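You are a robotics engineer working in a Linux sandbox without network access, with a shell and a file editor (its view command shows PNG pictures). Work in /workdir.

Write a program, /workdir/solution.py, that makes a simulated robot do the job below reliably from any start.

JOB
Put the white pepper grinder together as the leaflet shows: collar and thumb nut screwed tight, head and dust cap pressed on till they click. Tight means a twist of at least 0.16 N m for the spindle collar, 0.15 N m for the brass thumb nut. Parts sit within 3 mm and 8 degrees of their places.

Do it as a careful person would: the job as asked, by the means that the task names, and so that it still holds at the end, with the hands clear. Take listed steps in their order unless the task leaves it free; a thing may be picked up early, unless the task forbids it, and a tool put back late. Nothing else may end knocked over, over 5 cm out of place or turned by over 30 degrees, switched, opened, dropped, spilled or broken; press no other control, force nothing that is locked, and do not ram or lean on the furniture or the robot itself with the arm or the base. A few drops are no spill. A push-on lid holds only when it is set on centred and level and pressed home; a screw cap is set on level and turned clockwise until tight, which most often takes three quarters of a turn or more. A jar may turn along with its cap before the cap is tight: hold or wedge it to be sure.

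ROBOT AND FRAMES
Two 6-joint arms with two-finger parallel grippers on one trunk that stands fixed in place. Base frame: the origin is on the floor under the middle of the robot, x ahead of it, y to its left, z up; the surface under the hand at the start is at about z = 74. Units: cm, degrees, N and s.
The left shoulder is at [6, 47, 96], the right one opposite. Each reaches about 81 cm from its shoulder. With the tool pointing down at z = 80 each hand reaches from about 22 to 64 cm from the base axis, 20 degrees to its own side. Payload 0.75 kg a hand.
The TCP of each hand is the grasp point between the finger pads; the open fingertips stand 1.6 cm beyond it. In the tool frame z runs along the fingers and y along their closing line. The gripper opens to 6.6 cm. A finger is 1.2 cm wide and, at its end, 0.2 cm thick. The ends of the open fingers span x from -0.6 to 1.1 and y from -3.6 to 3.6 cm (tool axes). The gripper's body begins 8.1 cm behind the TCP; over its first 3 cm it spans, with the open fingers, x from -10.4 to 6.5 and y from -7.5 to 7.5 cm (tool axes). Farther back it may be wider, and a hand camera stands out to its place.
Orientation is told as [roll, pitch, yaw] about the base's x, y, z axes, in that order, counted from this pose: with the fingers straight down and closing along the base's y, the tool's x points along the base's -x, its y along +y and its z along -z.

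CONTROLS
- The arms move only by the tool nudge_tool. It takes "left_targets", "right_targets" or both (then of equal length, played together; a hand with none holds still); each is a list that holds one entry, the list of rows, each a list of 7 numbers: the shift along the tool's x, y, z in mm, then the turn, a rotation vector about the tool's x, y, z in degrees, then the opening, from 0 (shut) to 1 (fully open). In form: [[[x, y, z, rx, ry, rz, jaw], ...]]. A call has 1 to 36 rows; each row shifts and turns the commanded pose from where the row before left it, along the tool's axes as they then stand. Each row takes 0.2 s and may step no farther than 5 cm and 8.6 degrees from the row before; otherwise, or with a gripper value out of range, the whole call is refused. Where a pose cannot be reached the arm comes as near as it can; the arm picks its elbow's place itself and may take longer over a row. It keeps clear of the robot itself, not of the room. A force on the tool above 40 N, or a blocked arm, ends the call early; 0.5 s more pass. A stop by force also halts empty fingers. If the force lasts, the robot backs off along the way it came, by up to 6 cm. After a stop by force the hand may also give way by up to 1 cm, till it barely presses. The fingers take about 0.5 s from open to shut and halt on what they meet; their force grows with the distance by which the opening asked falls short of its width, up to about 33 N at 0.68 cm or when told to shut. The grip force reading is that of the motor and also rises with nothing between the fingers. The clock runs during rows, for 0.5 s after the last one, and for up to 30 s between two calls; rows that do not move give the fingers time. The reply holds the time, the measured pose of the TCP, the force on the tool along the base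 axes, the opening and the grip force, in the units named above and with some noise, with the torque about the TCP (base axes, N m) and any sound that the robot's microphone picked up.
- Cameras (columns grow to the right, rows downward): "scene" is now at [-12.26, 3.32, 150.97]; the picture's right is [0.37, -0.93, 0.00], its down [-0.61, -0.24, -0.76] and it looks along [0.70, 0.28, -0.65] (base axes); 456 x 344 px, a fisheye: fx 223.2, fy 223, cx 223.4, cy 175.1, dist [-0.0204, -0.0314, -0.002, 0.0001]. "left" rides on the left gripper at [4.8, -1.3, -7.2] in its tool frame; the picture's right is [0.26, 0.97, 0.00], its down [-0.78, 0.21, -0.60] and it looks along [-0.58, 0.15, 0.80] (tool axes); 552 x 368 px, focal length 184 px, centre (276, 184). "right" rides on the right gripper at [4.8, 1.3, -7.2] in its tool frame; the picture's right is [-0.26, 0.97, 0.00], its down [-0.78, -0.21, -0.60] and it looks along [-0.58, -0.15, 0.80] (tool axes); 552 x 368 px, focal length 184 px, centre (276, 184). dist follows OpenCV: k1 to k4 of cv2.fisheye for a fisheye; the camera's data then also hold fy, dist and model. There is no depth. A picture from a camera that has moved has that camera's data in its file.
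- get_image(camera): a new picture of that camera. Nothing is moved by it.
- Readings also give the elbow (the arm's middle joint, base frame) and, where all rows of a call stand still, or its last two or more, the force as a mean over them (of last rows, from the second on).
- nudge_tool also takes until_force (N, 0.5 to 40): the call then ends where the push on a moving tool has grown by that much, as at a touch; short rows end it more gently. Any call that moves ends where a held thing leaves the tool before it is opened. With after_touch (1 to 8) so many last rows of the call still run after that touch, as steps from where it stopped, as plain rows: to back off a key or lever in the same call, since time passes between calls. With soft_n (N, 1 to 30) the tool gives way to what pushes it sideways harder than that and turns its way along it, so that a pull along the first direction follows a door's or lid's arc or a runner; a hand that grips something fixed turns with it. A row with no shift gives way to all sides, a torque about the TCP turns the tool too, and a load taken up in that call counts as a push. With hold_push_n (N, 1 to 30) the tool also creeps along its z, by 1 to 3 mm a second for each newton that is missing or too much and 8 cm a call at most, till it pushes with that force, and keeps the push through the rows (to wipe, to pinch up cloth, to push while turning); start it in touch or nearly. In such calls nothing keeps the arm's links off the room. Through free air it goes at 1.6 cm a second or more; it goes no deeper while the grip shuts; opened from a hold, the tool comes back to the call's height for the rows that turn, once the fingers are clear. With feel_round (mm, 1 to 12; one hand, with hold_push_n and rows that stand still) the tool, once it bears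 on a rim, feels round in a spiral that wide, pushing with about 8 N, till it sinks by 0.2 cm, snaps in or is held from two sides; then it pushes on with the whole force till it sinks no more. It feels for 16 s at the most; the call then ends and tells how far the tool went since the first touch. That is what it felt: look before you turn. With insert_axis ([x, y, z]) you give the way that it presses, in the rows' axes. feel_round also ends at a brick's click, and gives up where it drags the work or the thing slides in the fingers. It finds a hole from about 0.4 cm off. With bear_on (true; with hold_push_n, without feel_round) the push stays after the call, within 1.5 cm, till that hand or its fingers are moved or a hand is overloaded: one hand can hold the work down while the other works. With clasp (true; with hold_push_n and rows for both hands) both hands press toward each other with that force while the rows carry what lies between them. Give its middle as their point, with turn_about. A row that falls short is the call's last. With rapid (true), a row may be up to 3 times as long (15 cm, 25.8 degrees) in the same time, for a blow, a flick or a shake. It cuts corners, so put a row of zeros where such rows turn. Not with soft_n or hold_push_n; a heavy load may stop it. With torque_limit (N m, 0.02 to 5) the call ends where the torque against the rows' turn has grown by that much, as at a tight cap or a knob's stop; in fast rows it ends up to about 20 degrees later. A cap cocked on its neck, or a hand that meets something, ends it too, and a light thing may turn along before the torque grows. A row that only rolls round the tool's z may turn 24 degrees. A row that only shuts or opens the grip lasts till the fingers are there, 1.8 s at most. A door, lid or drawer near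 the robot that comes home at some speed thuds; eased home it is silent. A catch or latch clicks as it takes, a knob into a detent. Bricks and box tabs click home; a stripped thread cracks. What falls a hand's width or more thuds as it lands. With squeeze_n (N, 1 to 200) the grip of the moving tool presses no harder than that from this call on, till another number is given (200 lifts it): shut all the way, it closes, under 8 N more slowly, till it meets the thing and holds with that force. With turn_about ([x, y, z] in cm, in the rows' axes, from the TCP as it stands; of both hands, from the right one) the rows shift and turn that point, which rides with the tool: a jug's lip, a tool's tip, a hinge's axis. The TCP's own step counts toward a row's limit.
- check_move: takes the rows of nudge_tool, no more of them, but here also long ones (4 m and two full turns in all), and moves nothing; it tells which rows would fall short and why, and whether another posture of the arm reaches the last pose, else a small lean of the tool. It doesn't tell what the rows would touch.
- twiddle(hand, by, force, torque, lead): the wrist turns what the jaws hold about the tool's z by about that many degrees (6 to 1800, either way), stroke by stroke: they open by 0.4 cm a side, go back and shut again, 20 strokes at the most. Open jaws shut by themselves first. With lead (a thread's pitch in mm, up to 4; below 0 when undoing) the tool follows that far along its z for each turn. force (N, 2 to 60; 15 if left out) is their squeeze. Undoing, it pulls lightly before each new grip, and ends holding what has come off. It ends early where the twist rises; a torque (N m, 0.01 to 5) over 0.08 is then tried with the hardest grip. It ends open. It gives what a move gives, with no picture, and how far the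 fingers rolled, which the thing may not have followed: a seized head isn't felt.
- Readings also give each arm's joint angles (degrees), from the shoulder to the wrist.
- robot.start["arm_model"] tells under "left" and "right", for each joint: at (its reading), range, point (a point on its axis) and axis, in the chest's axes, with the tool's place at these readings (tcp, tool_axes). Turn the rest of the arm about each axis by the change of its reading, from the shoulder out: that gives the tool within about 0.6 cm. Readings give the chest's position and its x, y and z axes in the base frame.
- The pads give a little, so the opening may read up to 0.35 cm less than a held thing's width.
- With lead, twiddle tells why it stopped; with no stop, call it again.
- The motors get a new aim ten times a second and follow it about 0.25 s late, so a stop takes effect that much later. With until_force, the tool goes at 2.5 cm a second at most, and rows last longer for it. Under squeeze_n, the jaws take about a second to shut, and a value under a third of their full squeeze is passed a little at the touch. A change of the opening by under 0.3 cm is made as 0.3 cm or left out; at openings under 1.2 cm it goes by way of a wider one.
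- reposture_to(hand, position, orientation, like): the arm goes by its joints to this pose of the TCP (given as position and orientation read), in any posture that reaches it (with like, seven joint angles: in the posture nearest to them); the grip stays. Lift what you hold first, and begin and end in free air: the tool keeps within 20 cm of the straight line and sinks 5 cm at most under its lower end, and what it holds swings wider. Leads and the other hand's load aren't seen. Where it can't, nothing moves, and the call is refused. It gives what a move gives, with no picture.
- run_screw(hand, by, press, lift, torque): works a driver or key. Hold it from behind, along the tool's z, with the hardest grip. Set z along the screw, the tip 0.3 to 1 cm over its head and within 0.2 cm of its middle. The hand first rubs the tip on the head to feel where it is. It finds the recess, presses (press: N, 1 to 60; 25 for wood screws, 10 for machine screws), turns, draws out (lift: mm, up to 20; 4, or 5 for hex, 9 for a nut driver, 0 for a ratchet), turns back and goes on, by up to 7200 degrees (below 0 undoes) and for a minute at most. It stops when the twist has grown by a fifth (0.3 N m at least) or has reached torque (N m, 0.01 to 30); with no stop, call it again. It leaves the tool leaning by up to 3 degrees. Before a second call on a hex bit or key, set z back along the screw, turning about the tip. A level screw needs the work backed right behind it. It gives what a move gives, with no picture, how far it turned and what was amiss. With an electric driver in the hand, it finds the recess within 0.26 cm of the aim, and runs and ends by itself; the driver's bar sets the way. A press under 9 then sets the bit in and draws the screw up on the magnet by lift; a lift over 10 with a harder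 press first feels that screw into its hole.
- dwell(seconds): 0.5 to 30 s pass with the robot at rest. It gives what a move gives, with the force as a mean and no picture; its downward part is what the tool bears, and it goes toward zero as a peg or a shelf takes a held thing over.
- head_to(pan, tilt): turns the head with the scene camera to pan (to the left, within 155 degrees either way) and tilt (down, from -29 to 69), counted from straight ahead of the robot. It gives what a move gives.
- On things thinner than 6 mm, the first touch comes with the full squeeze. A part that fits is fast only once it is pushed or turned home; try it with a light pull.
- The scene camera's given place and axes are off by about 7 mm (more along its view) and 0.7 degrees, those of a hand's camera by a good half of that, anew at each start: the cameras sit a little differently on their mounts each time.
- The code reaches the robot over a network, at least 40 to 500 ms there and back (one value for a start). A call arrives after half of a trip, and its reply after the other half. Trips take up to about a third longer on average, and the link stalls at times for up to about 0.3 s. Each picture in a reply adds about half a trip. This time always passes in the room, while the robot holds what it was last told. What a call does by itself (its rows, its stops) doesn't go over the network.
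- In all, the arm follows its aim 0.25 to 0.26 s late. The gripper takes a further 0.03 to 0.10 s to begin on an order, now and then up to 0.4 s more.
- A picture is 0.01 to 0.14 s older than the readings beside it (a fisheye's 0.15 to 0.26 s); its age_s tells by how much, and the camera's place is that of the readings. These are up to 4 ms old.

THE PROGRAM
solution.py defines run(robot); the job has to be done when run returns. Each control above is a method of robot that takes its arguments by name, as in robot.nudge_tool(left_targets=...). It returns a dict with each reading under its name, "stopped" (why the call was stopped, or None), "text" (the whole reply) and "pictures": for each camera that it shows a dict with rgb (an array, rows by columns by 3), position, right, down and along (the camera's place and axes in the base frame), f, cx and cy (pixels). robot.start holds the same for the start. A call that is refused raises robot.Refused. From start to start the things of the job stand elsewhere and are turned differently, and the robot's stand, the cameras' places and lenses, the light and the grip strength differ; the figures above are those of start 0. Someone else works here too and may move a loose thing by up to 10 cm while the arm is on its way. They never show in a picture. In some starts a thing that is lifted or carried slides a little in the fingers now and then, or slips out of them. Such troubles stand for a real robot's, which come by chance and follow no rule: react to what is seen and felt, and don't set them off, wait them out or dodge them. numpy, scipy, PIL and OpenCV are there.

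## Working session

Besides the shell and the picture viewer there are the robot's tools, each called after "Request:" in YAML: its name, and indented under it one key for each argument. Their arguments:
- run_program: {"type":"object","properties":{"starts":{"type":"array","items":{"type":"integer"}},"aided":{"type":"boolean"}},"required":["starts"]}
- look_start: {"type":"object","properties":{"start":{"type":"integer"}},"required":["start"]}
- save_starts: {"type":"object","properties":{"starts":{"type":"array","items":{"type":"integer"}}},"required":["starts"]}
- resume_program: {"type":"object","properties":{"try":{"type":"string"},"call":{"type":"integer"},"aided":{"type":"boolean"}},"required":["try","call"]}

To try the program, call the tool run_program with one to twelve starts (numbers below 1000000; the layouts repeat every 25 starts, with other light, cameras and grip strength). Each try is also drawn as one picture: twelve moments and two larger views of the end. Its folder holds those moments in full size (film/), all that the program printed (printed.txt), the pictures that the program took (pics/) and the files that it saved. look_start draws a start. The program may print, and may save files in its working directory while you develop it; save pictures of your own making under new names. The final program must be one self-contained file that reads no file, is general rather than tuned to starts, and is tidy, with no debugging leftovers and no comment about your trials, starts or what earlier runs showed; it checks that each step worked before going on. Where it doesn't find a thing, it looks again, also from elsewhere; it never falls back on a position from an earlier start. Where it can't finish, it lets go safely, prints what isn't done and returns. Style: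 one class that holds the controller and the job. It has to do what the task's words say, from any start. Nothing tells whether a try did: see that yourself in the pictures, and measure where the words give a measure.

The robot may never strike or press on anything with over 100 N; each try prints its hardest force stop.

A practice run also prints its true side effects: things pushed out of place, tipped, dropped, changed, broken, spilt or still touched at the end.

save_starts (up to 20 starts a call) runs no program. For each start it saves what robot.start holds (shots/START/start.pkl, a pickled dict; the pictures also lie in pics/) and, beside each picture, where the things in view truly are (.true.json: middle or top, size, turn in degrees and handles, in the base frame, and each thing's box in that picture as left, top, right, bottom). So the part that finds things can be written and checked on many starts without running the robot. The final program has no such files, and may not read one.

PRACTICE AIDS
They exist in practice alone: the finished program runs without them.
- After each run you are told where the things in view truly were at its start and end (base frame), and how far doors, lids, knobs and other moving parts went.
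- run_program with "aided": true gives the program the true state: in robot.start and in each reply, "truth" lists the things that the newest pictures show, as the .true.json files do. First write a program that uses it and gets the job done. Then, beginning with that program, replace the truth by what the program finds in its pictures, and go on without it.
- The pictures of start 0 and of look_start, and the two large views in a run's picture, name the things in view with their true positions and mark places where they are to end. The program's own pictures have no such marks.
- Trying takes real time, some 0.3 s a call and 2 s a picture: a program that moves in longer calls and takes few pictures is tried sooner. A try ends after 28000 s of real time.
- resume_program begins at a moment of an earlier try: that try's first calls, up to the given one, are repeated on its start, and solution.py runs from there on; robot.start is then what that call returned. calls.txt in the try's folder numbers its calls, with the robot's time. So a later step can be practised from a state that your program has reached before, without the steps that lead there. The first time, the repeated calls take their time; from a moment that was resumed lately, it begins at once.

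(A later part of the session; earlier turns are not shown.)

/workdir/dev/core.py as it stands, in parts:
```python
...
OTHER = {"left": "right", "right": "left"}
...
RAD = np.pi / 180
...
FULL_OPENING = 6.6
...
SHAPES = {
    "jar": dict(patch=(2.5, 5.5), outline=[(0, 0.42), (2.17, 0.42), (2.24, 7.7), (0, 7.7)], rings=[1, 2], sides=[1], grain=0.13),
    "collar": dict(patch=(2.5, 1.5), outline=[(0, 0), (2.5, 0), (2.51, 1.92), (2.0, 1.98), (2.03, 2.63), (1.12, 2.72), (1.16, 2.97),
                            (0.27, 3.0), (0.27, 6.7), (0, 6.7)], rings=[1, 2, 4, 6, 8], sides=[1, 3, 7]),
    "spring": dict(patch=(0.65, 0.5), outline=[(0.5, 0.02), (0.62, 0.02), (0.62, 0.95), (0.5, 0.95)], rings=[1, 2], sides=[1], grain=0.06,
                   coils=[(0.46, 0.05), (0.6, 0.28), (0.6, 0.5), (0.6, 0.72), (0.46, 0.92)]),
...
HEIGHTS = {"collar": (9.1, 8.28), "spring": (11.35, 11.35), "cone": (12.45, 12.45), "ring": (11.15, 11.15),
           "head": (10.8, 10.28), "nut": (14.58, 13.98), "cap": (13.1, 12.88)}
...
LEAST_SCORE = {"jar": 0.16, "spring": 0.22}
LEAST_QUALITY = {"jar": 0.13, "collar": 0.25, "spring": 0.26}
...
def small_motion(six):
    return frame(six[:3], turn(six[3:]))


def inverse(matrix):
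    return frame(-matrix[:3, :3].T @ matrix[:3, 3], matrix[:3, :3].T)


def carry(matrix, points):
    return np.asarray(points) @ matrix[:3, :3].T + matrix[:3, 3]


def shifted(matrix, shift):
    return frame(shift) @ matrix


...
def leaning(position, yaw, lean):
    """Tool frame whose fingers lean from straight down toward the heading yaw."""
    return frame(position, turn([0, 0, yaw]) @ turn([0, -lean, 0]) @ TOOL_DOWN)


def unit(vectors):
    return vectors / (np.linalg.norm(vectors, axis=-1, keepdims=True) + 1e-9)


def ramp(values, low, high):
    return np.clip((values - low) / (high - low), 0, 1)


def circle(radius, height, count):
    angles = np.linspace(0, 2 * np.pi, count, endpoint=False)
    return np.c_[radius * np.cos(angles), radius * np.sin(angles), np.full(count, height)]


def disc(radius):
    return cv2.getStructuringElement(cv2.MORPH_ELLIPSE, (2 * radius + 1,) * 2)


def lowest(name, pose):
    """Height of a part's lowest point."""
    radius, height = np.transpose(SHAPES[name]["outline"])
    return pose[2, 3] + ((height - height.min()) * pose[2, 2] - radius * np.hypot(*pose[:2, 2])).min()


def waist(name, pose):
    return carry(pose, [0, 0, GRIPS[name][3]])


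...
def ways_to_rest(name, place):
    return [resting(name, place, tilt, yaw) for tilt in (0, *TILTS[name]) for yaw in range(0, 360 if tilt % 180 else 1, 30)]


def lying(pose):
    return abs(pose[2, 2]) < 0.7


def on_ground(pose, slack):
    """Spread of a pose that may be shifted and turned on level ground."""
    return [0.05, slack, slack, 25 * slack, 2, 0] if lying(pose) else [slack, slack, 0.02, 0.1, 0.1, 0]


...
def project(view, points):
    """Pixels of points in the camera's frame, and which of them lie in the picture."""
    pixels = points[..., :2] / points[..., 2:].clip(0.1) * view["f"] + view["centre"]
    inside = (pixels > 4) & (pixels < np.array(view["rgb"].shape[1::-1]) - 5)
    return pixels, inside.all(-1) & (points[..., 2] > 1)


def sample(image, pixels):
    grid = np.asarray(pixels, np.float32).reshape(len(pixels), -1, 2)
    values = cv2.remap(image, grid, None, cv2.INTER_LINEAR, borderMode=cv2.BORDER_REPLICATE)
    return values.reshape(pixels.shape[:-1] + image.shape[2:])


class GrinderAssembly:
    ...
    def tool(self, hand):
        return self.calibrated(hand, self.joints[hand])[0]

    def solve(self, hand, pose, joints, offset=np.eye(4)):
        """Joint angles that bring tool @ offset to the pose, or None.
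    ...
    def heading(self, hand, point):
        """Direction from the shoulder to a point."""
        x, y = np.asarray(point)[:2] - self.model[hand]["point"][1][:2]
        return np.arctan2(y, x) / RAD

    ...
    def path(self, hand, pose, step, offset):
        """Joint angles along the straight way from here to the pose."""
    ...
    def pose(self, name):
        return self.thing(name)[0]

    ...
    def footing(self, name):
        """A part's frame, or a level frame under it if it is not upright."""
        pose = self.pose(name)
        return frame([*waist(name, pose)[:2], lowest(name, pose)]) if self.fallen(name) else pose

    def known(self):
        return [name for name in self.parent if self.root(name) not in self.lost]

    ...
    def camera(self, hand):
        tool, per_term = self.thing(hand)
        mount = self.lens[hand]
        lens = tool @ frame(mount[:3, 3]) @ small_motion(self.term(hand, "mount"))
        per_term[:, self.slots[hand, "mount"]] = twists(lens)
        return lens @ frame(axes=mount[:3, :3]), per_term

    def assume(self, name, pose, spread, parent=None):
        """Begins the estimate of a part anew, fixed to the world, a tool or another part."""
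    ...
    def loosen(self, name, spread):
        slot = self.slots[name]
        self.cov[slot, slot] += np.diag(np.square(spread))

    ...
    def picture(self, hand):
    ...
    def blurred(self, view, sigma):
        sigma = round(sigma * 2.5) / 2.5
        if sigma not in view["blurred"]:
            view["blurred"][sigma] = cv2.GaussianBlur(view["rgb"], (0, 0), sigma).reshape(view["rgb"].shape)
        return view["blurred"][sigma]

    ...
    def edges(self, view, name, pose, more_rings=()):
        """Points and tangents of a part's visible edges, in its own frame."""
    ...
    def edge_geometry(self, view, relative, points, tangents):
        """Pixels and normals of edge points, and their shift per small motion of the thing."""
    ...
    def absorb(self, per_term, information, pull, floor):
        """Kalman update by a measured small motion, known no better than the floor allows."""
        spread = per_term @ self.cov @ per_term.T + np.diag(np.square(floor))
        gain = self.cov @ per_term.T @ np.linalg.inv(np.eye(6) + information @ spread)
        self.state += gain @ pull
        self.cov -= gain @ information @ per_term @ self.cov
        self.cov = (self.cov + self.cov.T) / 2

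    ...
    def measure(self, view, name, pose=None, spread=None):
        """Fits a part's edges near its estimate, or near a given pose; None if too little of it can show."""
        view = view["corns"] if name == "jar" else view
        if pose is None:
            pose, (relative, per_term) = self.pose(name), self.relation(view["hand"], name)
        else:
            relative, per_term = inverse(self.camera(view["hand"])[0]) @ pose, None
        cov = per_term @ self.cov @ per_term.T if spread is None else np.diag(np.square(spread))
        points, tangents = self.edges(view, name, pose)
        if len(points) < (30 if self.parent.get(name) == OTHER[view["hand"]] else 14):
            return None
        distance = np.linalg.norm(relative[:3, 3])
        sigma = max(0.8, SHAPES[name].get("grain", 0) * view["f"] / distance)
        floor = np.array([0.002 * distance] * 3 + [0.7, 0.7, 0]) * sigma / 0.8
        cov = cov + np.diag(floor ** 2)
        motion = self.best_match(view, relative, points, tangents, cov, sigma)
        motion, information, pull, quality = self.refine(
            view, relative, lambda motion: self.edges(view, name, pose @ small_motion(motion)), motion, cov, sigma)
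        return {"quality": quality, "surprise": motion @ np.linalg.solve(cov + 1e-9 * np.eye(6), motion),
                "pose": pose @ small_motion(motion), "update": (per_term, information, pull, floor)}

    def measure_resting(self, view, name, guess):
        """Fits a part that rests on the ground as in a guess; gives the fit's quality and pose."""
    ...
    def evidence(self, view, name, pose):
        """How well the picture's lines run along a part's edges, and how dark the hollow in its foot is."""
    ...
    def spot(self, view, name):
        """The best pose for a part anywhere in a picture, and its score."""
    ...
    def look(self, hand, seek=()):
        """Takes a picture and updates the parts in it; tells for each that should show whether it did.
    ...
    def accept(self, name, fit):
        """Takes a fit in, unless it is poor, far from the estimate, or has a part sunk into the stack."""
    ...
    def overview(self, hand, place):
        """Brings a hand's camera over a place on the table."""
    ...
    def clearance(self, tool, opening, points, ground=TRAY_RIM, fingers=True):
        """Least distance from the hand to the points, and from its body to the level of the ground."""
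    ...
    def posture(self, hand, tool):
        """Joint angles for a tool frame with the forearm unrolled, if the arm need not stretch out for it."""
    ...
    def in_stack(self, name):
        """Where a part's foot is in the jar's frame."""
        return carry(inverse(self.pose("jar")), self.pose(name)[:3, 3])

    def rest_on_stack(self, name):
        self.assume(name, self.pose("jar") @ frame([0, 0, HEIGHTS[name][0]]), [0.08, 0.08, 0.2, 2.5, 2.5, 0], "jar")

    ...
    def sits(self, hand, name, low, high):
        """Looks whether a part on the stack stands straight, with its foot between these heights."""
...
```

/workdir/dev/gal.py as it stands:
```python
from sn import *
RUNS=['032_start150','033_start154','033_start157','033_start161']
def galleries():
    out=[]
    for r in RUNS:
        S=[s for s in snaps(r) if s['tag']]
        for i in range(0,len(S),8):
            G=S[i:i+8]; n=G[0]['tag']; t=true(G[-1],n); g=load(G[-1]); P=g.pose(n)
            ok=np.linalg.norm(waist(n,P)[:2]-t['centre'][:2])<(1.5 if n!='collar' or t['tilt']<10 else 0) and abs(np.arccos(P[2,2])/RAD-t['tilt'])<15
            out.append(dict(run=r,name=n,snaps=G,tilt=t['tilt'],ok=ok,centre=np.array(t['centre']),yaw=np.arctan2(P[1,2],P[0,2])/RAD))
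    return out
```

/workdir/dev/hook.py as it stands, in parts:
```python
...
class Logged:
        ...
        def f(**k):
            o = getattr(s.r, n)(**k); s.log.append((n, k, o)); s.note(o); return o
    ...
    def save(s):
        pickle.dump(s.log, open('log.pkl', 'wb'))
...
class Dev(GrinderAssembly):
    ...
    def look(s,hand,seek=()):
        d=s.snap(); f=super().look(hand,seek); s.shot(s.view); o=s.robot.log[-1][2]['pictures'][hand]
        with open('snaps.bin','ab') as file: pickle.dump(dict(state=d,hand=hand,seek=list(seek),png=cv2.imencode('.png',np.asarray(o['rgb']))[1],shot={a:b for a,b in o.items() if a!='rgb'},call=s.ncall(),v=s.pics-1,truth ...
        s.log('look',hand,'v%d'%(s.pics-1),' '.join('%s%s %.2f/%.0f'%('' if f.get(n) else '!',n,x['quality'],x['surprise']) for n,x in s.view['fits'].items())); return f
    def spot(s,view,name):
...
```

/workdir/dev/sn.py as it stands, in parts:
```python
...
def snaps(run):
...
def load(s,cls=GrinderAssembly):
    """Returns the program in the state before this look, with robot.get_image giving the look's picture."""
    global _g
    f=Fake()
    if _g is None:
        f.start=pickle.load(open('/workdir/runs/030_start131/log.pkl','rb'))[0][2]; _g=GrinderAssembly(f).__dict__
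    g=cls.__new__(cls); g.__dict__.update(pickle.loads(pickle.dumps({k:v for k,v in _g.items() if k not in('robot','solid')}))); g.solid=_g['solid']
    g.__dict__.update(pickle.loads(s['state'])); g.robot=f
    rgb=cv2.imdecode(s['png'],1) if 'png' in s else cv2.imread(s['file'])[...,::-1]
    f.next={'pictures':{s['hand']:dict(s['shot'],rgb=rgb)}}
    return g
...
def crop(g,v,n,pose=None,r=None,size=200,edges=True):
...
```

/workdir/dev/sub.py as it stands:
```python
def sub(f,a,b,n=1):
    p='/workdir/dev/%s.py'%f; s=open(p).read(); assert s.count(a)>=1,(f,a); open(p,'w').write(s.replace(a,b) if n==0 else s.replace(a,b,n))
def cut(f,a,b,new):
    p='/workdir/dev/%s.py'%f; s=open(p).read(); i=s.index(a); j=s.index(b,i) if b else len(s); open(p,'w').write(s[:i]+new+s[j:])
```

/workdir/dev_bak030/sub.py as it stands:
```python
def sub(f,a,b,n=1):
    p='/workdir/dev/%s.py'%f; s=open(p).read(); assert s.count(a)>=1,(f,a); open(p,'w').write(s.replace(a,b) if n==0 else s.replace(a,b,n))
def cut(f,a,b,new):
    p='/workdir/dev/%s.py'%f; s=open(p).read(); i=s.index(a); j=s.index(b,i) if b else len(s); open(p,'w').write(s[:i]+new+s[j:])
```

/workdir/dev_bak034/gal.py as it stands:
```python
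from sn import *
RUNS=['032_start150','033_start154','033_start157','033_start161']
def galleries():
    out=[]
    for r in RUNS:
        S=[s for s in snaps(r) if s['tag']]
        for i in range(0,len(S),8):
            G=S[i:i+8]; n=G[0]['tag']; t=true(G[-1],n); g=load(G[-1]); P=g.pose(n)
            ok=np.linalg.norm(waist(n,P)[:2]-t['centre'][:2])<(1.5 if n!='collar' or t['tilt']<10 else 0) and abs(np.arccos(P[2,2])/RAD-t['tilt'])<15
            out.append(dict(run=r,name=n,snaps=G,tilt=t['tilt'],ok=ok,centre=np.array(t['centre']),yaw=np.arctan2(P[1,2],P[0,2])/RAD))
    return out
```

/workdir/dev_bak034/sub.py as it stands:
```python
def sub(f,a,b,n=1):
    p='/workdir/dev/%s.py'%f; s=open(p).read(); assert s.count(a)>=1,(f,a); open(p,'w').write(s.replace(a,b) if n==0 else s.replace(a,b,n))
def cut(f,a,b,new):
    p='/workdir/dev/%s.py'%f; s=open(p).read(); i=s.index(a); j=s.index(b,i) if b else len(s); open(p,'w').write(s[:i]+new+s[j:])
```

```bash
cd /workdir; cat > /tmp/a.py <<'E'
from sn import *
order=list(SHAPES); out=[]
for run in sorted(os.path.basename(r) for r in glob.glob('/workdir/runs/030_*')):
    S=list(snaps(run))
    if run.endswith('108'): print({k:v for k,v in S[30].items() if k in('by','by2','hand','seek','tag','call','v')})
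    for i,s in enumerate(S):
        if s.get('by') not in('sits','<listcomp>') or (s.get('by')=='<listcomp>' and s.get('by2')!='sits'): continue
        g=load(s); on=[n for n in order if g.parent.get(n)=='jar']
        v=g.picture(s['hand']); side=g.tool(s['hand'])[2,2]>-.7
        for n,there in ((on[-1],1),(order[min(order.index(on[-1])+1,7)],0)):
            if not there and (n==on[-1] or g.in_stack(on[-1])[2]>HEIGHTS[on[-1]][1]+.35): continue
            if not there: g.look(s['hand']); g.rest_on_stack(n)
            g.loosen(n,[0,0,.1,0,0,0]); f=g.measure(v,n)
            if f: out.append((n,there,side,run,s['v'],f['quality'],f['surprise'],g.evidence(v,n,f['pose'])/len(g.edges(v,n,f['pose'],SHAPES[n].get('coils',()))[0])**.55))
pickle.dump(out,open('/tmp/sits.pkl','wb'))
for n in order[1:]:
    for side in (False,True):
        for there in (1,0):
            R=np.array([o[5:] for o in out if o[:3]==(n,there,side)])
            if len(R): print(n,'side' if side else 'top ','there' if there else 'ABSENT',len(R),'merit',np.sort(R[:,0]-.008*R[:,1])[::1 if there else -1][:6],'q*coh',np.sort(R[:,0]*R[:,2])[::1 if there else -1][:6])
E
PYTHONPATH=$PYTHONPATH:/workdir/dev timeout 550 python /tmp/a.py
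```

```text
{'hand': 'left', 'seek': [], 'call': 106, 'by': 'screw', 'by2': 'fit', 'v': 30}
collar top  there 22 merit [0.39 0.42 0.45 0.47 0.48 0.48] q*coh [0.31 0.31 0.32 0.32 0.33 0.34]
collar side there 22 merit [0.41 0.45 0.45 0.47 0.47 0.49] q*coh [0.13 0.14 0.15 0.16 0.17 0.17]
spring top  there 11 merit [0.35 0.38 0.47 0.48 0.49 0.49] q*coh [0.16 0.17 0.19 0.21 0.22 0.22]
spring top  ABSENT 11 merit [0.42 0.41 0.34 0.29 0.27 0.27] q*coh [0.11 0.11 0.07 0.06 0.06 0.05]
spring side there 4 merit [0.47 0.56 0.59 0.6 ] q*coh [-0.04 -0.02 -0.01  0.01]
spring side ABSENT 11 merit [0.48 0.46 0.4  0.39 0.39 0.39] q*coh [ 0.34  0.01 -0.01 -0.02 -0.03 -0.04]
cone top  there 17 merit [0.2  0.29 0.32 0.37 0.4  0.54] q*coh [0.09 0.15 0.2  0.23 0.26 0.28]
cone top  ABSENT 11 merit [0.26 0.23 0.22 0.22 0.22 0.19] q*coh [0.03 0.02 0.02 0.01 0.   0.  ]
cone side there 17 merit [0.05 0.26 0.31 0.31 0.32 0.33] q*coh [0.01 0.02 0.03 0.03 0.03 0.04]
cone side ABSENT 11 merit [0.37 0.32 0.31 0.3  0.29 0.27] q*coh [0.11 0.09 0.08 0.08 0.08 0.08]
ring top  there 10 merit [0.63 0.67 0.7  0.71 0.72 0.72] q*coh [0.45 0.52 0.52 0.55 0.55 0.56]
ring top  ABSENT 17 merit [0.2  0.19 0.19 0.19 0.18 0.17] q*coh [0.07 0.07 0.06 0.06 0.06 0.06]
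ring side there 10 merit [0.32 0.42 0.48 0.5  0.52 0.53] q*coh [0.12 0.2  0.25 0.27 0.27 0.27]
ring side ABSENT 17 merit [0.39 0.36 0.31 0.29 0.28 0.28] q*coh [0.15 0.14 0.14 0.12 0.09 0.09]
head top  there 21 merit [0.57 0.61 0.61 0.62 0.62 0.62] q*coh [0.48 0.51 0.52 0.53 0.54 0.54]
head top  ABSENT 10 merit [0.26 0.26 0.26 0.24 0.24 0.24] q*coh [0.14 0.13 0.13 0.13 0.13 0.13]
head side there 21 merit [0.61 0.63 0.64 0.64 0.65 0.65] q*coh [0.34 0.34 0.34 0.35 0.36 0.36]
head side ABSENT 10 merit [0.41 0.32 0.29 0.28 0.24 0.22] q*coh [0.12 0.06 0.06 0.05 0.05 0.04]
nut top  there 18 merit [0.45 0.46 0.48 0.51 0.54 0.54] q*coh [0.25 0.26 0.28 0.29 0.3  0.31]
nut side there 18 merit [0.46 0.47 0.48 0.51 0.51 0.51] q*coh [0.23 0.23 0.24 0.24 0.24 0.25]
nut side ABSENT 10 merit [0.25 0.23 0.23 0.21 0.21 0.2 ] q*coh [0.07 0.06 0.06 0.04 0.04 0.04]
cap top  there 18 merit [0.41 0.46 0.5  0.51 0.52 0.52] q*coh [0.22 0.27 0.27 0.31 0.32 0.33]
cap top  ABSENT 7 merit [0.25 0.25 0.23 0.22 0.21 0.2 ] q*coh [0.11 0.1  0.09 0.08 0.08 0.08]
cap side there 18 merit [0.53 0.55 0.56 0.57 0.57 0.57] q*coh [0.28 0.31 0.33 0.33 0.33 0.33]
cap side ABSENT 9 merit [0.43 0.41 0.41 0.4  0.39 0.38] q*coh [0.01 0.01 0.01 0.01 0.01 0.  ]
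```

```bash
cd /workdir; cat > /tmp/a.py <<'E'
from sn import *
O=pickle.load(open('/tmp/sits.pkl','rb')); ims=[]
for n,runs in (('cone',('110','129','130','137','109','125')),('spring',('110','129','130'))):
  for r in runs:
    S=list(snaps('030_start'+r))
    for side in (False,True):
        o=[o for o in O if o[:4]==(n,1,side,'030_start'+r)]
        if not o: ims+=[ims[0]*0]*2; continue
        s=S[o[0][4]]; g=load(s); v=g.picture(s['hand']); g.loosen(n,[0,0,.1,0,0,0]); f=g.measure(v,n)
        for e in (0,1):
            im=crop(g,v,n,f['pose'],r=2.2,size=200,edges=e); cv2.putText(im,'%s %.2f/%.0f'%(r,f['quality'],f['surprise']),(2,12),0,.45,(0,255,0),1); ims.append(im)
save(ims,8)
E
PYTHONPATH=$PYTHONPATH:/workdir/dev timeout 550 python /tmp/a.py
```

```text
(no output)
```

View /tmp/m.png

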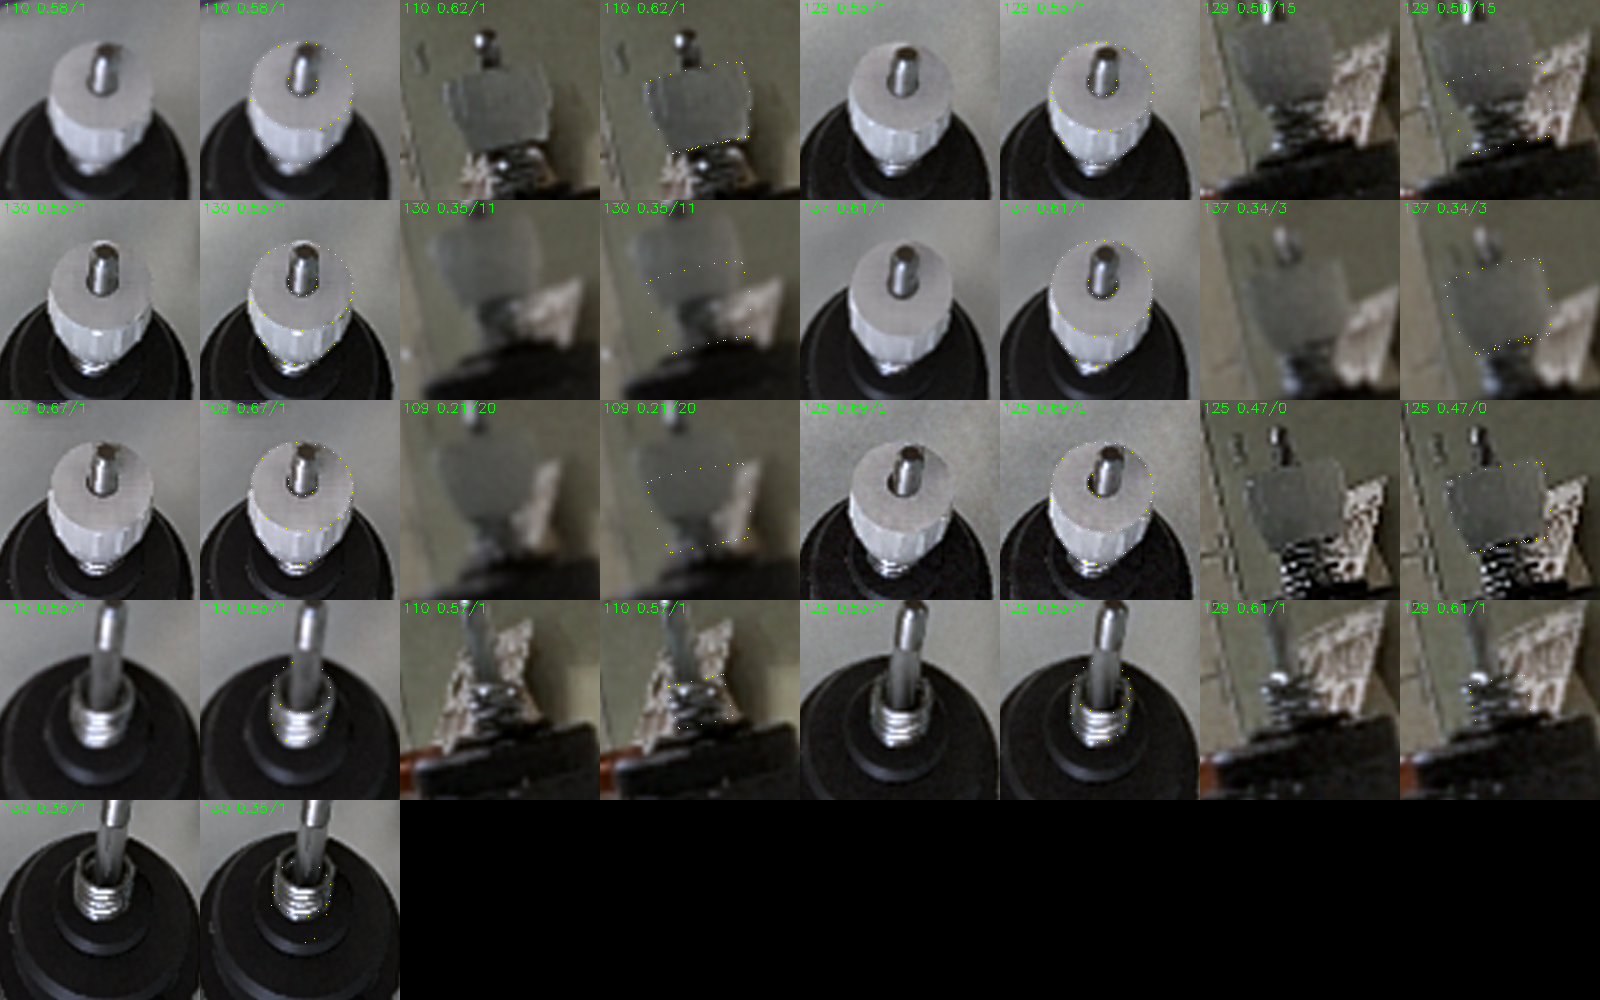

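```bash
cd /workdir; cat > /tmp/e4.py <<'E'
from sub import sub,cut
cut('p2','    def evidence(self','    # -------------------------------------------------------------- searching','''    def agreement(self, view, name, pose):
        """From -1 to 1 for each visible edge point of a part, how well the picture's lines run along it."""
        if "tensor" not in view:
            down, right = np.gradient(self.blurred(view, 0.8), axis=(0, 1))
            products = [product.mean(2) for product in (right ** 2, down ** 2, right * down)]
            view["tensor"] = cv2.GaussianBlur(np.dstack(products), (0, 0), 1)
        points, tangents = self.edges(view, name, pose, SHAPES[name].get("coils", ()))
        if len(points) < 10:
            return np.zeros(1)
        pixels, normals, _ = self.edge_geometry(view, inverse(self.camera(view["hand"])[0]) @ pose, points, tangents)
        (xx, yy, xy), (x, y) = sample(view["tensor"], pixels).T, normals.T
        return ((xx - yy) * (x ** 2 - y ** 2) + 4 * xy * x * y) / (xx + yy + 10)

    def hollow(self, view, name, pose):
        """From -1 to 1, how dark the opening in a part's foot is, as far as it faces the camera."""
        relative = inverse(self.camera(view["hand"])[0]) @ pose
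        pixels = project(view, carry(relative, circle(SHAPES[name]["outline"][0][0] / 2, 0, 12)))[0]
        facing = max(0, unit(relative[:3, 3]) @ relative[:3, 2])
        return facing * (1 - 2 * ramp(sample(view["rgb"], pixels).max(1).mean(), 40, 100))

''')
sub('p2','''        sharp = ramp(np.sqrt(cv2.GaussianBlur(fine ** 2, (0, 0), 1)), 0.008, 0.02)
        sharp *= cv2.erode(np.uint8((grey > 0.5) & (bright > 50)), disc(3))
        reach = int(4 * SHAPES[name]["patch"][0]) + 2
''','''        fine = np.sqrt(cv2.GaussianBlur(fine ** 2, (0, 0), 1))
        sharp = ramp(fine / max(0.008, 2.5 * np.median(fine)), 1, 2.5)
        sharp *= cv2.erode(np.uint8((grey > 0.5) & (bright > 50)), disc(5))
        reach = int(2.1 * SHAPES[name]["patch"][0] ** 2) + 3
''')
E
cd dev; PYTHONPATH=$PYTHONPATH:/workdir/dev python /tmp/e4.py; cd ..
cat > /tmp/c.py <<'E'
from sn import *
part=int(sys.argv[1]); out=[]; rng=np.random.default_rng(part)
for run in sorted(os.path.basename(r) for r in glob.glob('/workdir/runs/030_*'))[part::2]:
    for s in snaps(run):
        if s['by']=='screw' and s['v']%3: continue
        g=load(s); v=g.picture(s['hand']); eye=g.camera(s['hand'])[0][:3,3]; side=g.tool(s['hand'])[2,2]>-.6
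        dist={n:np.linalg.norm(g.pose(n)[:3,3]-eye) for n in g.known()}
        for n in sorted(dist,key=lambda n:(n in('jar','spring'),dist[n])):
            f=dist[n]<36 and g.measure(v,n)
            if not f: continue
            where={None:'tray','jar':'stack',s['hand']:'own',OTHER[s['hand']]:'other'}[g.parent[n]]
            vv=v['corns'] if n=='jar' else v
            a=g.agreement(vv,n,f['pose']); fake=None
            if rng.random()<.35:
                d=unit(np.cross(unit(g.pose(n)[:3,3]-eye),rng.normal(size=3)))*(.5+SHAPES[n]['patch'][0]*.5); P=shifted(g.pose(n),d)
                k=g.measure(v,n,P,[.1,.1,.15,1.5,1.5,0])
                if k and np.linalg.norm((k['pose']-f['pose'])[:3,3])>.4: fake=(k['quality'],k['surprise'],g.agreement(vv,n,k['pose']).mean())
            ok=g.accept(n,f); out.append((n,where,side,run,s['v'],s['by'],dist[n],f['quality'],f['surprise'],a.mean(),len(a),ok,fake))
    pickle.dump(out,open('/tmp/all%d.pkl'%part,'wb'))
E
export PYTHONPATH=$PYTHONPATH:/workdir/dev OMP_NUM_THREADS=1 OPENBLAS_NUM_THREADS=1; python /tmp/c.py 0 > /tmp/c0.txt 2>&1 & sleep 2; timeout 570 python /tmp/c.py 1 > /tmp/c1.txt 2>&1; wait; cat /tmp/c0.txt /tmp/c1.txt | tail
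cat > /tmp/b3.py <<'E'
import pickle,numpy as np
np.set_printoptions(precision=2,suppress=True,linewidth=200)
O=sum([pickle.load(open('/tmp/all%d.pkl'%i,'rb')) for i in (0,1)],[]); LQ={"jar": 0.13, "collar": 0.25, "spring": 0.26}
for key in sorted({o[:3] for o in O}):
    R=[o for o in O if o[:3]==key]; A=np.array([o[7:10] for o in R if o[11]]); F=np.array([o[12] for o in R if o[12]]).reshape(-1,3)
    if len(R)<8 or not len(A): continue
    p=(F[:,0]-.008*F[:,1]>LQ.get(key[0],.33))&(F[:,1]<25)
    print('%-6s %-5s %s %3d/%3d'%(key[0],key[1],'side' if key[2] else 'top ',len(A),len(R)),'q',np.percentile(A[:,0],[2,10,50]),'coh',np.percentile(A[:,2],[2,10,50]),'| fake pass %d/%d'%(p.sum(),len(F)),np.percentile(F[p,2],[50,90]) if p.any() else '')
E
python /tmp/b3.py
```

```text
Still running in the background as job /tmp/bash_jobs.1000/5a7f7d3a6ad6 (pid 7125).
```

```bash
cat /tmp/bash_jobs.1000/5a7f7d3a6ad6/stdout /tmp/bash_jobs.1000/5a7f7d3a6ad6/stderr
```

```text
cap    other side  41/ 41 q [0.59 0.59 0.62] coh [0.62 0.66 0.83] | fake pass 0/13 
cap    own   top   41/ 41 q [0.37 0.38 0.43] coh [0.51 0.62 0.7 ] | fake pass 0/14 
cap    stack top   27/ 27 q [0.44 0.5  0.58] coh [0.51 0.53 0.58] | fake pass 0/10 
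cap    stack side  18/ 18 q [0.56 0.58 0.61] coh [0.52 0.55 0.6 ] | fake pass 0/7 
cap    tray  top  191/192 q [0.5  0.59 0.75] coh [0.43 0.59 0.76] | fake pass 0/66 
collar other side  46/ 46 q [0.35 0.39 0.51] coh [-0.    0.06  0.42] | fake pass 0/20 
collar own   top   35/ 35 q [0.37 0.39 0.4 ] coh [0.48 0.49 0.53] | fake pass 0/18 
collar stack top  462/462 q [0.39 0.44 0.52] coh [0.47 0.52 0.66] | fake pass 7/136 [0.32 0.74]
collar stack side 561/562 q [0.37 0.43 0.51] coh [0.24 0.29 0.38] | fake pass 13/203 [0.2  0.32]
collar tray  top   58/ 58 q [0.4  0.44 0.53] coh [0.42 0.47 0.54] | fake pass 0/21 
cone   other side  39/ 39 q [0.39 0.42 0.58] coh [0.22 0.27 0.44] | fake pass 0/8 
cone   own   top   39/ 39 q [0.63 0.64 0.7 ] coh [0.45 0.53 0.59] | fake pass 0/15 
cone   stack top  163/176 q [0.4  0.48 0.7 ] coh [0.42 0.5  0.7 ] | fake pass 1/55 [0.04 0.04]
cone   stack side  93/139 q [0.35 0.38 0.58] coh [0.   0.06 0.33] | fake pass 11/44 [0.06 0.14]
cone   tray  top  131/132 q [0.69 0.71 0.8 ] coh [0.6  0.64 0.71] | fake pass 0/50 
head   other side  69/ 69 q [0.49 0.52 0.58] coh [0.2  0.28 0.64] | fake pass 0/26 
head   own   top   57/ 58 q [0.45 0.51 0.55] coh [0.65 0.68 0.72] | fake pass 0/23 
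head   stack top  199/207 q [0.38 0.47 0.58] coh [0.3  0.62 0.74] | fake pass 5/66 [0.61 0.77]
head   stack side 198/198 q [0.48 0.56 0.66] coh [0.44 0.47 0.51] | fake pass 0/71 
head   tray  top   96/ 96 q [0.43 0.49 0.56] coh [0.33 0.55 0.62] | fake pass 1/31 [-0.01 -0.01]
head   tray  side 115/116 q [0.4  0.47 0.6 ] coh [0.46 0.51 0.67] | fake pass 0/31 
jar    own   top   18/ 18 q [0.21 0.23 0.33] coh [0.18 0.19 0.29] | fake pass 1/3 [0.37 0.37]
jar    tray  top  264/360 q [0.15 0.18 0.32] coh [0.24 0.3  0.5 ] | fake pass 22/104 [0.17 0.3 ]
jar    tray  side 619/619 q [0.23 0.28 0.4 ] coh [0.38 0.5  0.65] | fake pass 73/223 [0.23 0.49]
nut    other side  29/ 29 q [0.38 0.41 0.49] coh [0.36 0.37 0.42] | fake pass 0/12 
nut    own   top   29/ 29 q [0.51 0.52 0.57] coh [0.48 0.5  0.55] | fake pass 0/12 
nut    stack top   53/ 54 q [0.37 0.41 0.48] coh [0.45 0.49 0.55] | fake pass 1/19 [0.43 0.43]
nut    stack side  93/ 93 q [0.46 0.49 0.55] coh [0.26 0.35 0.47] | fake pass 2/29 [0.33 0.42]
nut    tray  top  143/145 q [0.36 0.38 0.6 ] coh [0.47 0.51 0.62] | fake pass 0/37 
ring   other side  31/ 31 q [0.43 0.45 0.53] coh [0.44 0.5  0.58] | fake pass 0/10 
ring   own   top   31/ 31 q [0.53 0.55 0.6 ] coh [0.55 0.56 0.6 ] | fake pass 0/10 
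ring   stack top   66/ 72 q [0.37 0.49 0.68] coh [0.59 0.6  0.73] | fake pass 6/22 [0.58 0.69]
ring   stack side  81/ 87 q [0.35 0.48 0.68] coh [0.21 0.51 0.62] | fake pass 2/33 [0.25 0.36]
ring   tray  top  215/217 q [0.53 0.61 0.75] coh [0.51 0.58 0.74] | fake pass 0/79 
spring own   top   39/ 39 q [0.45 0.47 0.55] coh [0.01 0.05 0.15] | fake pass 4/7 [0.06 0.15]
spring stack top   43/ 43 q [0.42 0.46 0.53] coh [0.31 0.35 0.43] | fake pass 2/14 [0.34 0.37]
spring stack side  47/ 47 q [0.33 0.42 0.53] coh [-0.2  -0.11 -0.01] | fake pass 8/10 [-0.07 -0.  ]
spring tray  top   93/ 94 q [0.29 0.32 0.4 ] coh [0.29 0.35 0.42] | fake pass 2/31 [0.12 0.15]
```

```bash
cd /workdir; cat > /tmp/e5.py <<'E'
from sub import sub,cut
# ---- constants
sub('p0','LEANS = (20, 25, 30, 12, 38, 0, 46)','LEANS = (20, 25, 30, 12, 38, 0, 46, -15, -30)')
sub('p0','((0, -3.2, -11), (6.5, 3.2, -6.2))]','((0, -3.2, -11), (6.5, 3.2, -6.2)),\n              ((-3.5, -3.5, -24), (3.5, 3.5, -13))]')
sub('p0','LEAST_SCORE = {"jar": 0.16, "spring": 0.22}','LEAST_SCORE = {"jar": 0.16, "spring": 0.22}\nLEAST_AGREEMENT = 0.18')
sub('p0','FIRM_TWIST =','''# Swing of the hand for each look at a part on the stack, and how much more may be amiss by then.
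SECOND_LOOKS = [(None, [0, 0, 0.1, 0, 0, 0]), (25, [0, 0, 0.4, 2, 2, 0]), (-25, [0.1, 0.1, 0.8, 3, 3, 0]), (0, [0.3, 0.3, 1.5, 8, 8, 0])]
FIRM_TWIST =''')
sub('p1','self.parent, self.anchor, self.lost, self.unsure = {}, {}, set(), set()','self.parent, self.anchor = {}, {}\n        self.lost, self.unsure, self.missed, self.decoys = set(), set(), set(), []')
# ---- seeing
sub('p2','''        return {"quality": quality, "surprise": motion @ np.linalg.solve(cov + 1e-9 * np.eye(6), motion),
                "pose": pose @ small_motion(motion), "update": (per_term, information, pull, floor)}''','''        return {"quality": quality, "surprise": motion @ np.linalg.solve(cov + 1e-9 * np.eye(6), motion),
                "pose": pose @ small_motion(motion), "update": (per_term, information, pull, floor)}''')
sub('p2','''        for other in self.known():
            if other != name and len(places):''','''        for decoy in self.decoys:
            places = places[np.linalg.norm(places[:, :2] - decoy, axis=1) > 1.5]
        for other in self.known():
            if other != name and len(places):''')
sub('p3','''for name in self.known()}
        found = {}''','''for name in self.known() if name not in self.unsure}
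        found = {}''')
sub('p3','found[name] = self.accept(name, fit)','found[name] = self.accept(view, name, fit)')
cut('p3','    def accept(','    def overview(','''    def accept(self, view, name, fit):
        """Takes a fit in, unless it is poor, far from the estimate, or has a part sunk into the stack."""
        if fit["quality"] - 0.008 * fit["surprise"] < LEAST_QUALITY.get(name, 0.33) or fit["surprise"] > 25:
            return False
        blurry = name == "jar" or (name == "spring" and self.parent[name] == view["hand"])
        if not blurry and self.agreement(view, name, fit["pose"]).mean() < LEAST_AGREEMENT:
            return False
        before = self.state.copy(), self.cov.copy()
        self.absorb(*fit["update"])
        if self.parent[name] == "jar" and self.in_stack(name)[2] < HEIGHTS[name][1] - 0.45:
            self.state, self.cov = before
            return False
        return True

    def locate(self, view, name, pose):
        """Begins the estimate of a resting part with what a picture shows."""
        self.assume(name, pose, on_ground(pose, 0.15))
        fit = self.measure(view, name, spread=on_ground(pose, 0.15))
        self.loosen(name, on_ground(pose, 2))
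        if fit and name not in self.unsure:
            self.absorb(*fit["update"])

    def discover(self, view, name):
        score, pose = self.spot(view, name)
        if score < (0.15 if name in self.unsure else LEAST_SCORE.get(name, 0.27)):
            return False
        self.locate(view, name, pose)
        return True

    def weigh(self, view, name, guess):
        """Fits a guess at how a part rests; gives the fitted pose, how clearly it shows, and its merit."""
        quality, pose = self.measure_resting(view, name, guess)
        agreement = self.agreement(view, name, pose)
        merit = quality * agreement.mean() * len(agreement) ** 0.55
        return pose, quality * agreement.mean(), merit * (1 + 0.5 * self.hollow(view, name, pose) * (name == "cap"))

    def viewpoints(self, hand, name):
        """Three tool frames round a part, as low as the things about it allow."""
        middle, obstacles = waist(name, self.pose(name)), self.obstacles(name)
        for height in (7, 9, 12, 16, 20):
            tools = [leaning(middle + [0, 0, height], self.heading(hand, middle) + swing, 20 - abs(swing) / 6)
                     for swing in range(-70, 71, 10)]
            tools = [tool for tool in tools
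                     if self.clearance(tool, FULL_OPENING, obstacles) > 1.2 and self.posture(hand, tool) is not None]
            if len(tools) > 3:
                return tools[0], tools[-1], tools[len(tools) // 2]
        return ()

    def inspect(self, hand, name):
        """Learns from three sides how a part that may have fallen rests; tells whether it is there at all."""
        place = self.footing(name)[:3, 3]
        guesses = ways_to_rest(name, place)
        merits, clearest = np.zeros(len(guesses)), np.zeros(len(guesses))
        self.opening[hand] = FULL_OPENING
        for tool in self.viewpoints(hand, name):
            self.swing(hand, tool)
            view = self.picture(hand)
            poses, clarity, merit = zip(*(self.weigh(view, name, guess) for guess in guesses))
            merits, clearest = merits + merit, np.maximum(clearest, clarity)
        if clearest[merits.argmax()] < LEAST_CLARITY.get(name, 0.24):
            self.decoys.append(place[:2])
            return False
        self.unsure.discard(name)
        self.locate(view, name, poses[merits.argmax()])
        return True

''')
sub('p0','LEAST_AGREEMENT = 0.18','LEAST_AGREEMENT = 0.18\nLEAST_CLARITY = {"spring": 0.1}')
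E
cd dev; PYTHONPATH=$PYTHONPATH:/workdir/dev python /tmp/e5.py; cd ..
cat > /tmp/c.py <<'E'
from gal import *
part=int(sys.argv[1]); Gs=galleries()[part::2]; rng=np.random.default_rng(part); out=[]
for G in Gs:
    n=G['name']; s=G['snaps'][6]; g=load(s); v=g.picture(s['hand']); g.lost.add(n); g.unsure={n}; sc,P=g.spot(v,n)
    if P is None: print(G['run'],n,G['tilt'],'NONE'); continue
    d=np.linalg.norm(waist(n,P)[:2]-G['centre'][:2]); place=np.r_[waist(n,P)[:2],lowest(n,P)]; Q=ways_to_rest(n,place); M=[];C=[]; fake=[]
    for k in (1,2,0):
        s=G['snaps'][k]; g=load(s); v=g.picture(s['hand']); g.lost.add(n)
        p,c,m=zip(*(g.weigh(v,n,q) for q in Q)); M.append(m); C.append(c)
    M=np.sum(M,0); b=M.argmax(); T=np.array([np.arccos(q[2,2].clip(-1,1))/RAD for q in p]); Y=np.array([np.arctan2(q[1,2],q[0,2])/RAD for q in p]); mod=180 if n in('ring','spring') else 360
    same=(abs(T-T[b])<5)&((abs(T-90)>45)|(abs((Y-Y[b]+mod/2)%mod-mod/2)<30))
    print(G['run'][-3:],n,G['tilt'],'ok' if G['ok'] else '??','score %.2f d %.1f'%(sc,d),'-> %.0f dyaw %.0f'%(T[b],(Y[b]-G['yaw']+mod/2)%mod-mod/2 if lying(p[b]) else 0),'margin %.2f'%(1-M[~same].max()/M[b]),'clar %.2f'%np.max(C,0)[b],'other %.2f'%np.max(C,0)[~same].max(),flush=True)
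E
export PYTHONPATH=$PYTHONPATH:/workdir/dev OMP_NUM_THREADS=1 OPENBLAS_NUM_THREADS=1; timeout 570 python /tmp/c.py 0 > /tmp/c0.txt 2>&1 & sleep 2; timeout 570 python /tmp/c.py 1 > /tmp/c1.txt 2>&1; wait; cat /tmp/c0.txt /tmp/c1.txt | sort -k2,2 -k3,3n
```

```text
150 cap 0 ok score 0.42 d 0.1 -> 0 dyaw 0 margin 0.52 clar 0.55 other 0.29
154 cap 0 ok score 0.53 d 0.2 -> 0 dyaw 0 margin 0.53 clar 0.59 other 0.31
157 cap 0 ok score 0.01 d 17.2 -> 90 dyaw -113 margin 0.42 clar 0.21 other 0.22
161 cap 0 ok score 0.35 d 0.4 -> 0 dyaw 0 margin 0.51 clar 0.59 other 0.29
150 cap 90 ok score 0.49 d 0.1 -> 90 dyaw 180 margin 0.03 clar 0.47 other 0.57
150 cap 90 ok score 0.57 d 0.1 -> 90 dyaw -0 margin 0.26 clar 0.52 other 0.55
154 cap 90 ok score 0.37 d 0.2 -> 90 dyaw -0 margin 0.26 clar 0.44 other 0.44
154 cap 90 ok score 0.39 d 0.1 -> 90 dyaw -0 margin 0.05 clar 0.47 other 0.42
161 cap 90 ok score 0.40 d 0.4 -> 90 dyaw 180 margin 0.01 clar 0.45 other 0.53
161 cap 90 ok score 0.41 d 0.5 -> 90 dyaw 0 margin 0.27 clar 0.56 other 0.52
150 cap 180 ok score 0.39 d 0.1 -> 180 dyaw 0 margin 0.30 clar 0.55 other 0.72
154 cap 180 ok score 0.32 d 0.2 -> 180 dyaw 0 margin 0.21 clar 0.39 other 0.57
157 cap 180 ?? score 0.36 d 1.7 -> 180 dyaw 0 margin 0.29 clar 0.35 other 0.41
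161 cap 180 ok score 0.23 d 0.4 -> 180 dyaw 0 margin 0.23 clar 0.51 other 0.72
154 collar 0 ok score 0.53 d 0.1 -> 0 dyaw 0 margin 0.87 clar 0.40 other 0.09
161 collar 0 ok score 0.53 d 0.4 -> 0 dyaw 0 margin 0.88 clar 0.40 other 0.11
032_start150 collar 4 NONE
150 collar 90 ?? score 0.29 d 2.2 -> 90 dyaw -73 margin 0.50 clar 0.35 other 0.25
161 collar 115 ?? score 0.51 d 2.4 -> 115 dyaw -6 margin 0.74 clar 0.64 other 0.24
154 collar 116 ?? score 0.49 d 2.4 -> 115 dyaw -7 margin 0.71 clar 0.63 other 0.25
157 collar 116 ?? score 0.40 d 1.4 -> 115 dyaw -160 margin 0.75 clar 0.55 other 0.27
150 cone 0 ok score 0.45 d 0.2 -> 0 dyaw 0 margin 0.70 clar 0.79 other 0.22
154 cone 0 ok score 0.62 d 0.1 -> 0 dyaw 0 margin 0.73 clar 0.66 other 0.19
157 cone 0 ok score 0.44 d 0.5 -> 0 dyaw 0 margin 0.72 clar 0.60 other 0.21
154 cone 73 ok score 0.37 d 0.1 -> 90 dyaw 6 margin 0.18 clar 0.20 other 0.21
150 cone 90 ok score 0.27 d 0.5 -> 90 dyaw 0 margin 0.50 clar 0.46 other 0.37
154 cone 90 ok score 0.50 d 0.3 -> 90 dyaw -0 margin 0.55 clar 0.50 other 0.34
157 cone 90 ok score 0.43 d 1.0 -> 90 dyaw -0 margin 0.50 clar 0.56 other 0.18
157 cone 90 ok score 0.46 d 0.5 -> 90 dyaw 0 margin 0.47 clar 0.50 other 0.32
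150 cone 180 ok score 0.49 d 0.1 -> 180 dyaw 0 margin 0.66 clar 0.57 other 0.22
150 cone 180 ok score 0.55 d 0.1 -> 180 dyaw 0 margin 0.60 clar 0.46 other 0.27
154 cone 180 ok score 0.54 d 0.1 -> 180 dyaw 0 margin 0.59 clar 0.48 other 0.26
157 cone 180 ok score 0.47 d 0.8 -> 180 dyaw 0 margin 0.62 clar 0.46 other 0.29
033_start157 head 0 NONE
150 head 0 ok score 0.67 d 0.1 -> 0 dyaw 0 margin 0.67 clar 0.54 other 0.17
154 head 0 ok score 0.59 d 0.1 -> 0 dyaw 0 margin 0.65 clar 0.47 other 0.18
161 head 0 ok score 0.61 d 0.4 -> 0 dyaw 0 margin 0.68 clar 0.52 other 0.16
150 head 90 ok score 0.47 d 0.7 -> 90 dyaw -0 margin 0.71 clar 0.46 other 0.16
150 head 90 ok score 0.78 d 0.4 -> 90 dyaw -2 margin 0.49 clar 0.43 other 0.22
154 head 90 ok score 0.37 d 0.6 -> 90 dyaw -0 margin 0.73 clar 0.41 other 0.15
154 head 90 ok score 0.68 d 0.6 -> 90 dyaw 0 margin 0.48 clar 0.37 other 0.20
161 head 90 ok score 0.44 d 0.8 -> 90 dyaw 0 margin 0.68 clar 0.44 other 0.20
161 head 90 ok score 0.68 d 0.1 -> 90 dyaw -2 margin 0.46 clar 0.37 other 0.21
033_start157 head 123 NONE
150 head 180 ok score 0.53 d 0.2 -> 180 dyaw 0 margin 0.72 clar 0.66 other 0.19
154 head 180 ok score 0.42 d 0.2 -> 180 dyaw 0 margin 0.71 clar 0.60 other 0.18
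161 head 180 ok score 0.50 d 0.4 -> 180 dyaw 0 margin 0.76 clar 0.64 other 0.16
150 nut 0 ok score 0.53 d 0.3 -> 0 dyaw 0 margin 0.37 clar 0.57 other 0.44
157 nut 0 ok score 0.30 d 1.2 -> 0 dyaw 0 margin 0.47 clar 0.44 other 0.29
161 nut 0 ok score 0.42 d 0.4 -> 0 dyaw 0 margin 0.52 clar 0.62 other 0.33
150 nut 90 ok score 0.37 d 0.2 -> 90 dyaw 1 margin 0.38 clar 0.31 other 0.19
150 nut 90 ok score 0.54 d 0.4 -> 90 dyaw -2 margin 0.46 clar 0.31 other 0.22
161 nut 90 ok score 0.42 d 0.2 -> 90 dyaw -0 margin 0.26 clar 0.29 other 0.19
161 nut 90 ok score 0.47 d 0.6 -> 90 dyaw -2 margin 0.40 clar 0.31 other 0.22
150 nut 180 ok score 0.62 d 0.2 -> 180 dyaw 0 margin 0.49 clar 0.53 other 0.29
161 nut 180 ok score 0.60 d 0.4 -> 180 dyaw 0 margin 0.41 clar 0.50 other 0.33
032_start150 ring 0 NONE
150 ring 0 ?? score 0.25 d 1.0 -> 0 dyaw 0 margin 0.75 clar 0.58 other 0.16
154 ring 0 ok score 0.47 d 0.1 -> 0 dyaw 0 margin 0.78 clar 0.41 other 0.09
157 ring 0 ok score 0.45 d 0.6 -> 0 dyaw 0 margin 0.80 clar 0.39 other 0.10
161 ring 0 ok score 0.54 d 0.2 -> 0 dyaw 0 margin 0.79 clar 0.43 other 0.11
032_start150 ring 90 NONE
154 ring 90 ok score 0.29 d 0.2 -> 90 dyaw -0 margin 0.90 clar 0.43 other 0.08
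154 ring 90 ok score 0.32 d 0.2 -> 90 dyaw 0 margin 0.90 clar 0.38 other 0.08
157 ring 90 ok score 0.26 d 0.8 -> 90 dyaw 0 margin 0.66 clar 0.51 other 0.41
157 ring 90 ok score 0.32 d 0.7 -> 90 dyaw -0 margin 0.85 clar 0.39 other 0.11
161 ring 90 ok score 0.36 d 0.4 -> 90 dyaw -0 margin 0.90 clar 0.51 other 0.05
161 ring 90 ok score 0.39 d 0.4 -> 90 dyaw -0 margin 0.92 clar 0.60 other 0.05
032_start150 ring 146 NONE
154 ring 176 ok score 0.48 d 0.1 -> 0 dyaw 0 margin 0.79 clar 0.50 other 0.10
157 ring 180 ok score 0.42 d 0.7 -> 0 dyaw 0 margin 0.78 clar 0.37 other 0.10
161 ring 180 ok score 0.50 d 0.4 -> 0 dyaw 0 margin 0.78 clar 0.42 other 0.11
154 spring 0 ok score 0.48 d 0.1 -> 0 dyaw 0 margin 0.57 clar 0.35 other 0.14
157 spring 0 ?? score 0.52 d 0.6 -> 0 dyaw 0 margin 0.22 clar 0.17 other 0.15
161 spring 0 ok score 0.62 d 0.4 -> 0 dyaw 0 margin 0.44 clar 0.19 other 0.12
150 spring 90 ?? score 0.20 d 4.8 -> 0 dyaw 0 margin 0.11 clar 0.09 other 0.12
154 spring 90 ok score 0.53 d 0.2 -> 90 dyaw 10 margin 0.11 clar 0.13 other 0.11
161 spring 90 ok score 0.58 d 0.4 -> 0 dyaw 0 margin 0.29 clar 0.12 other 0.12
```

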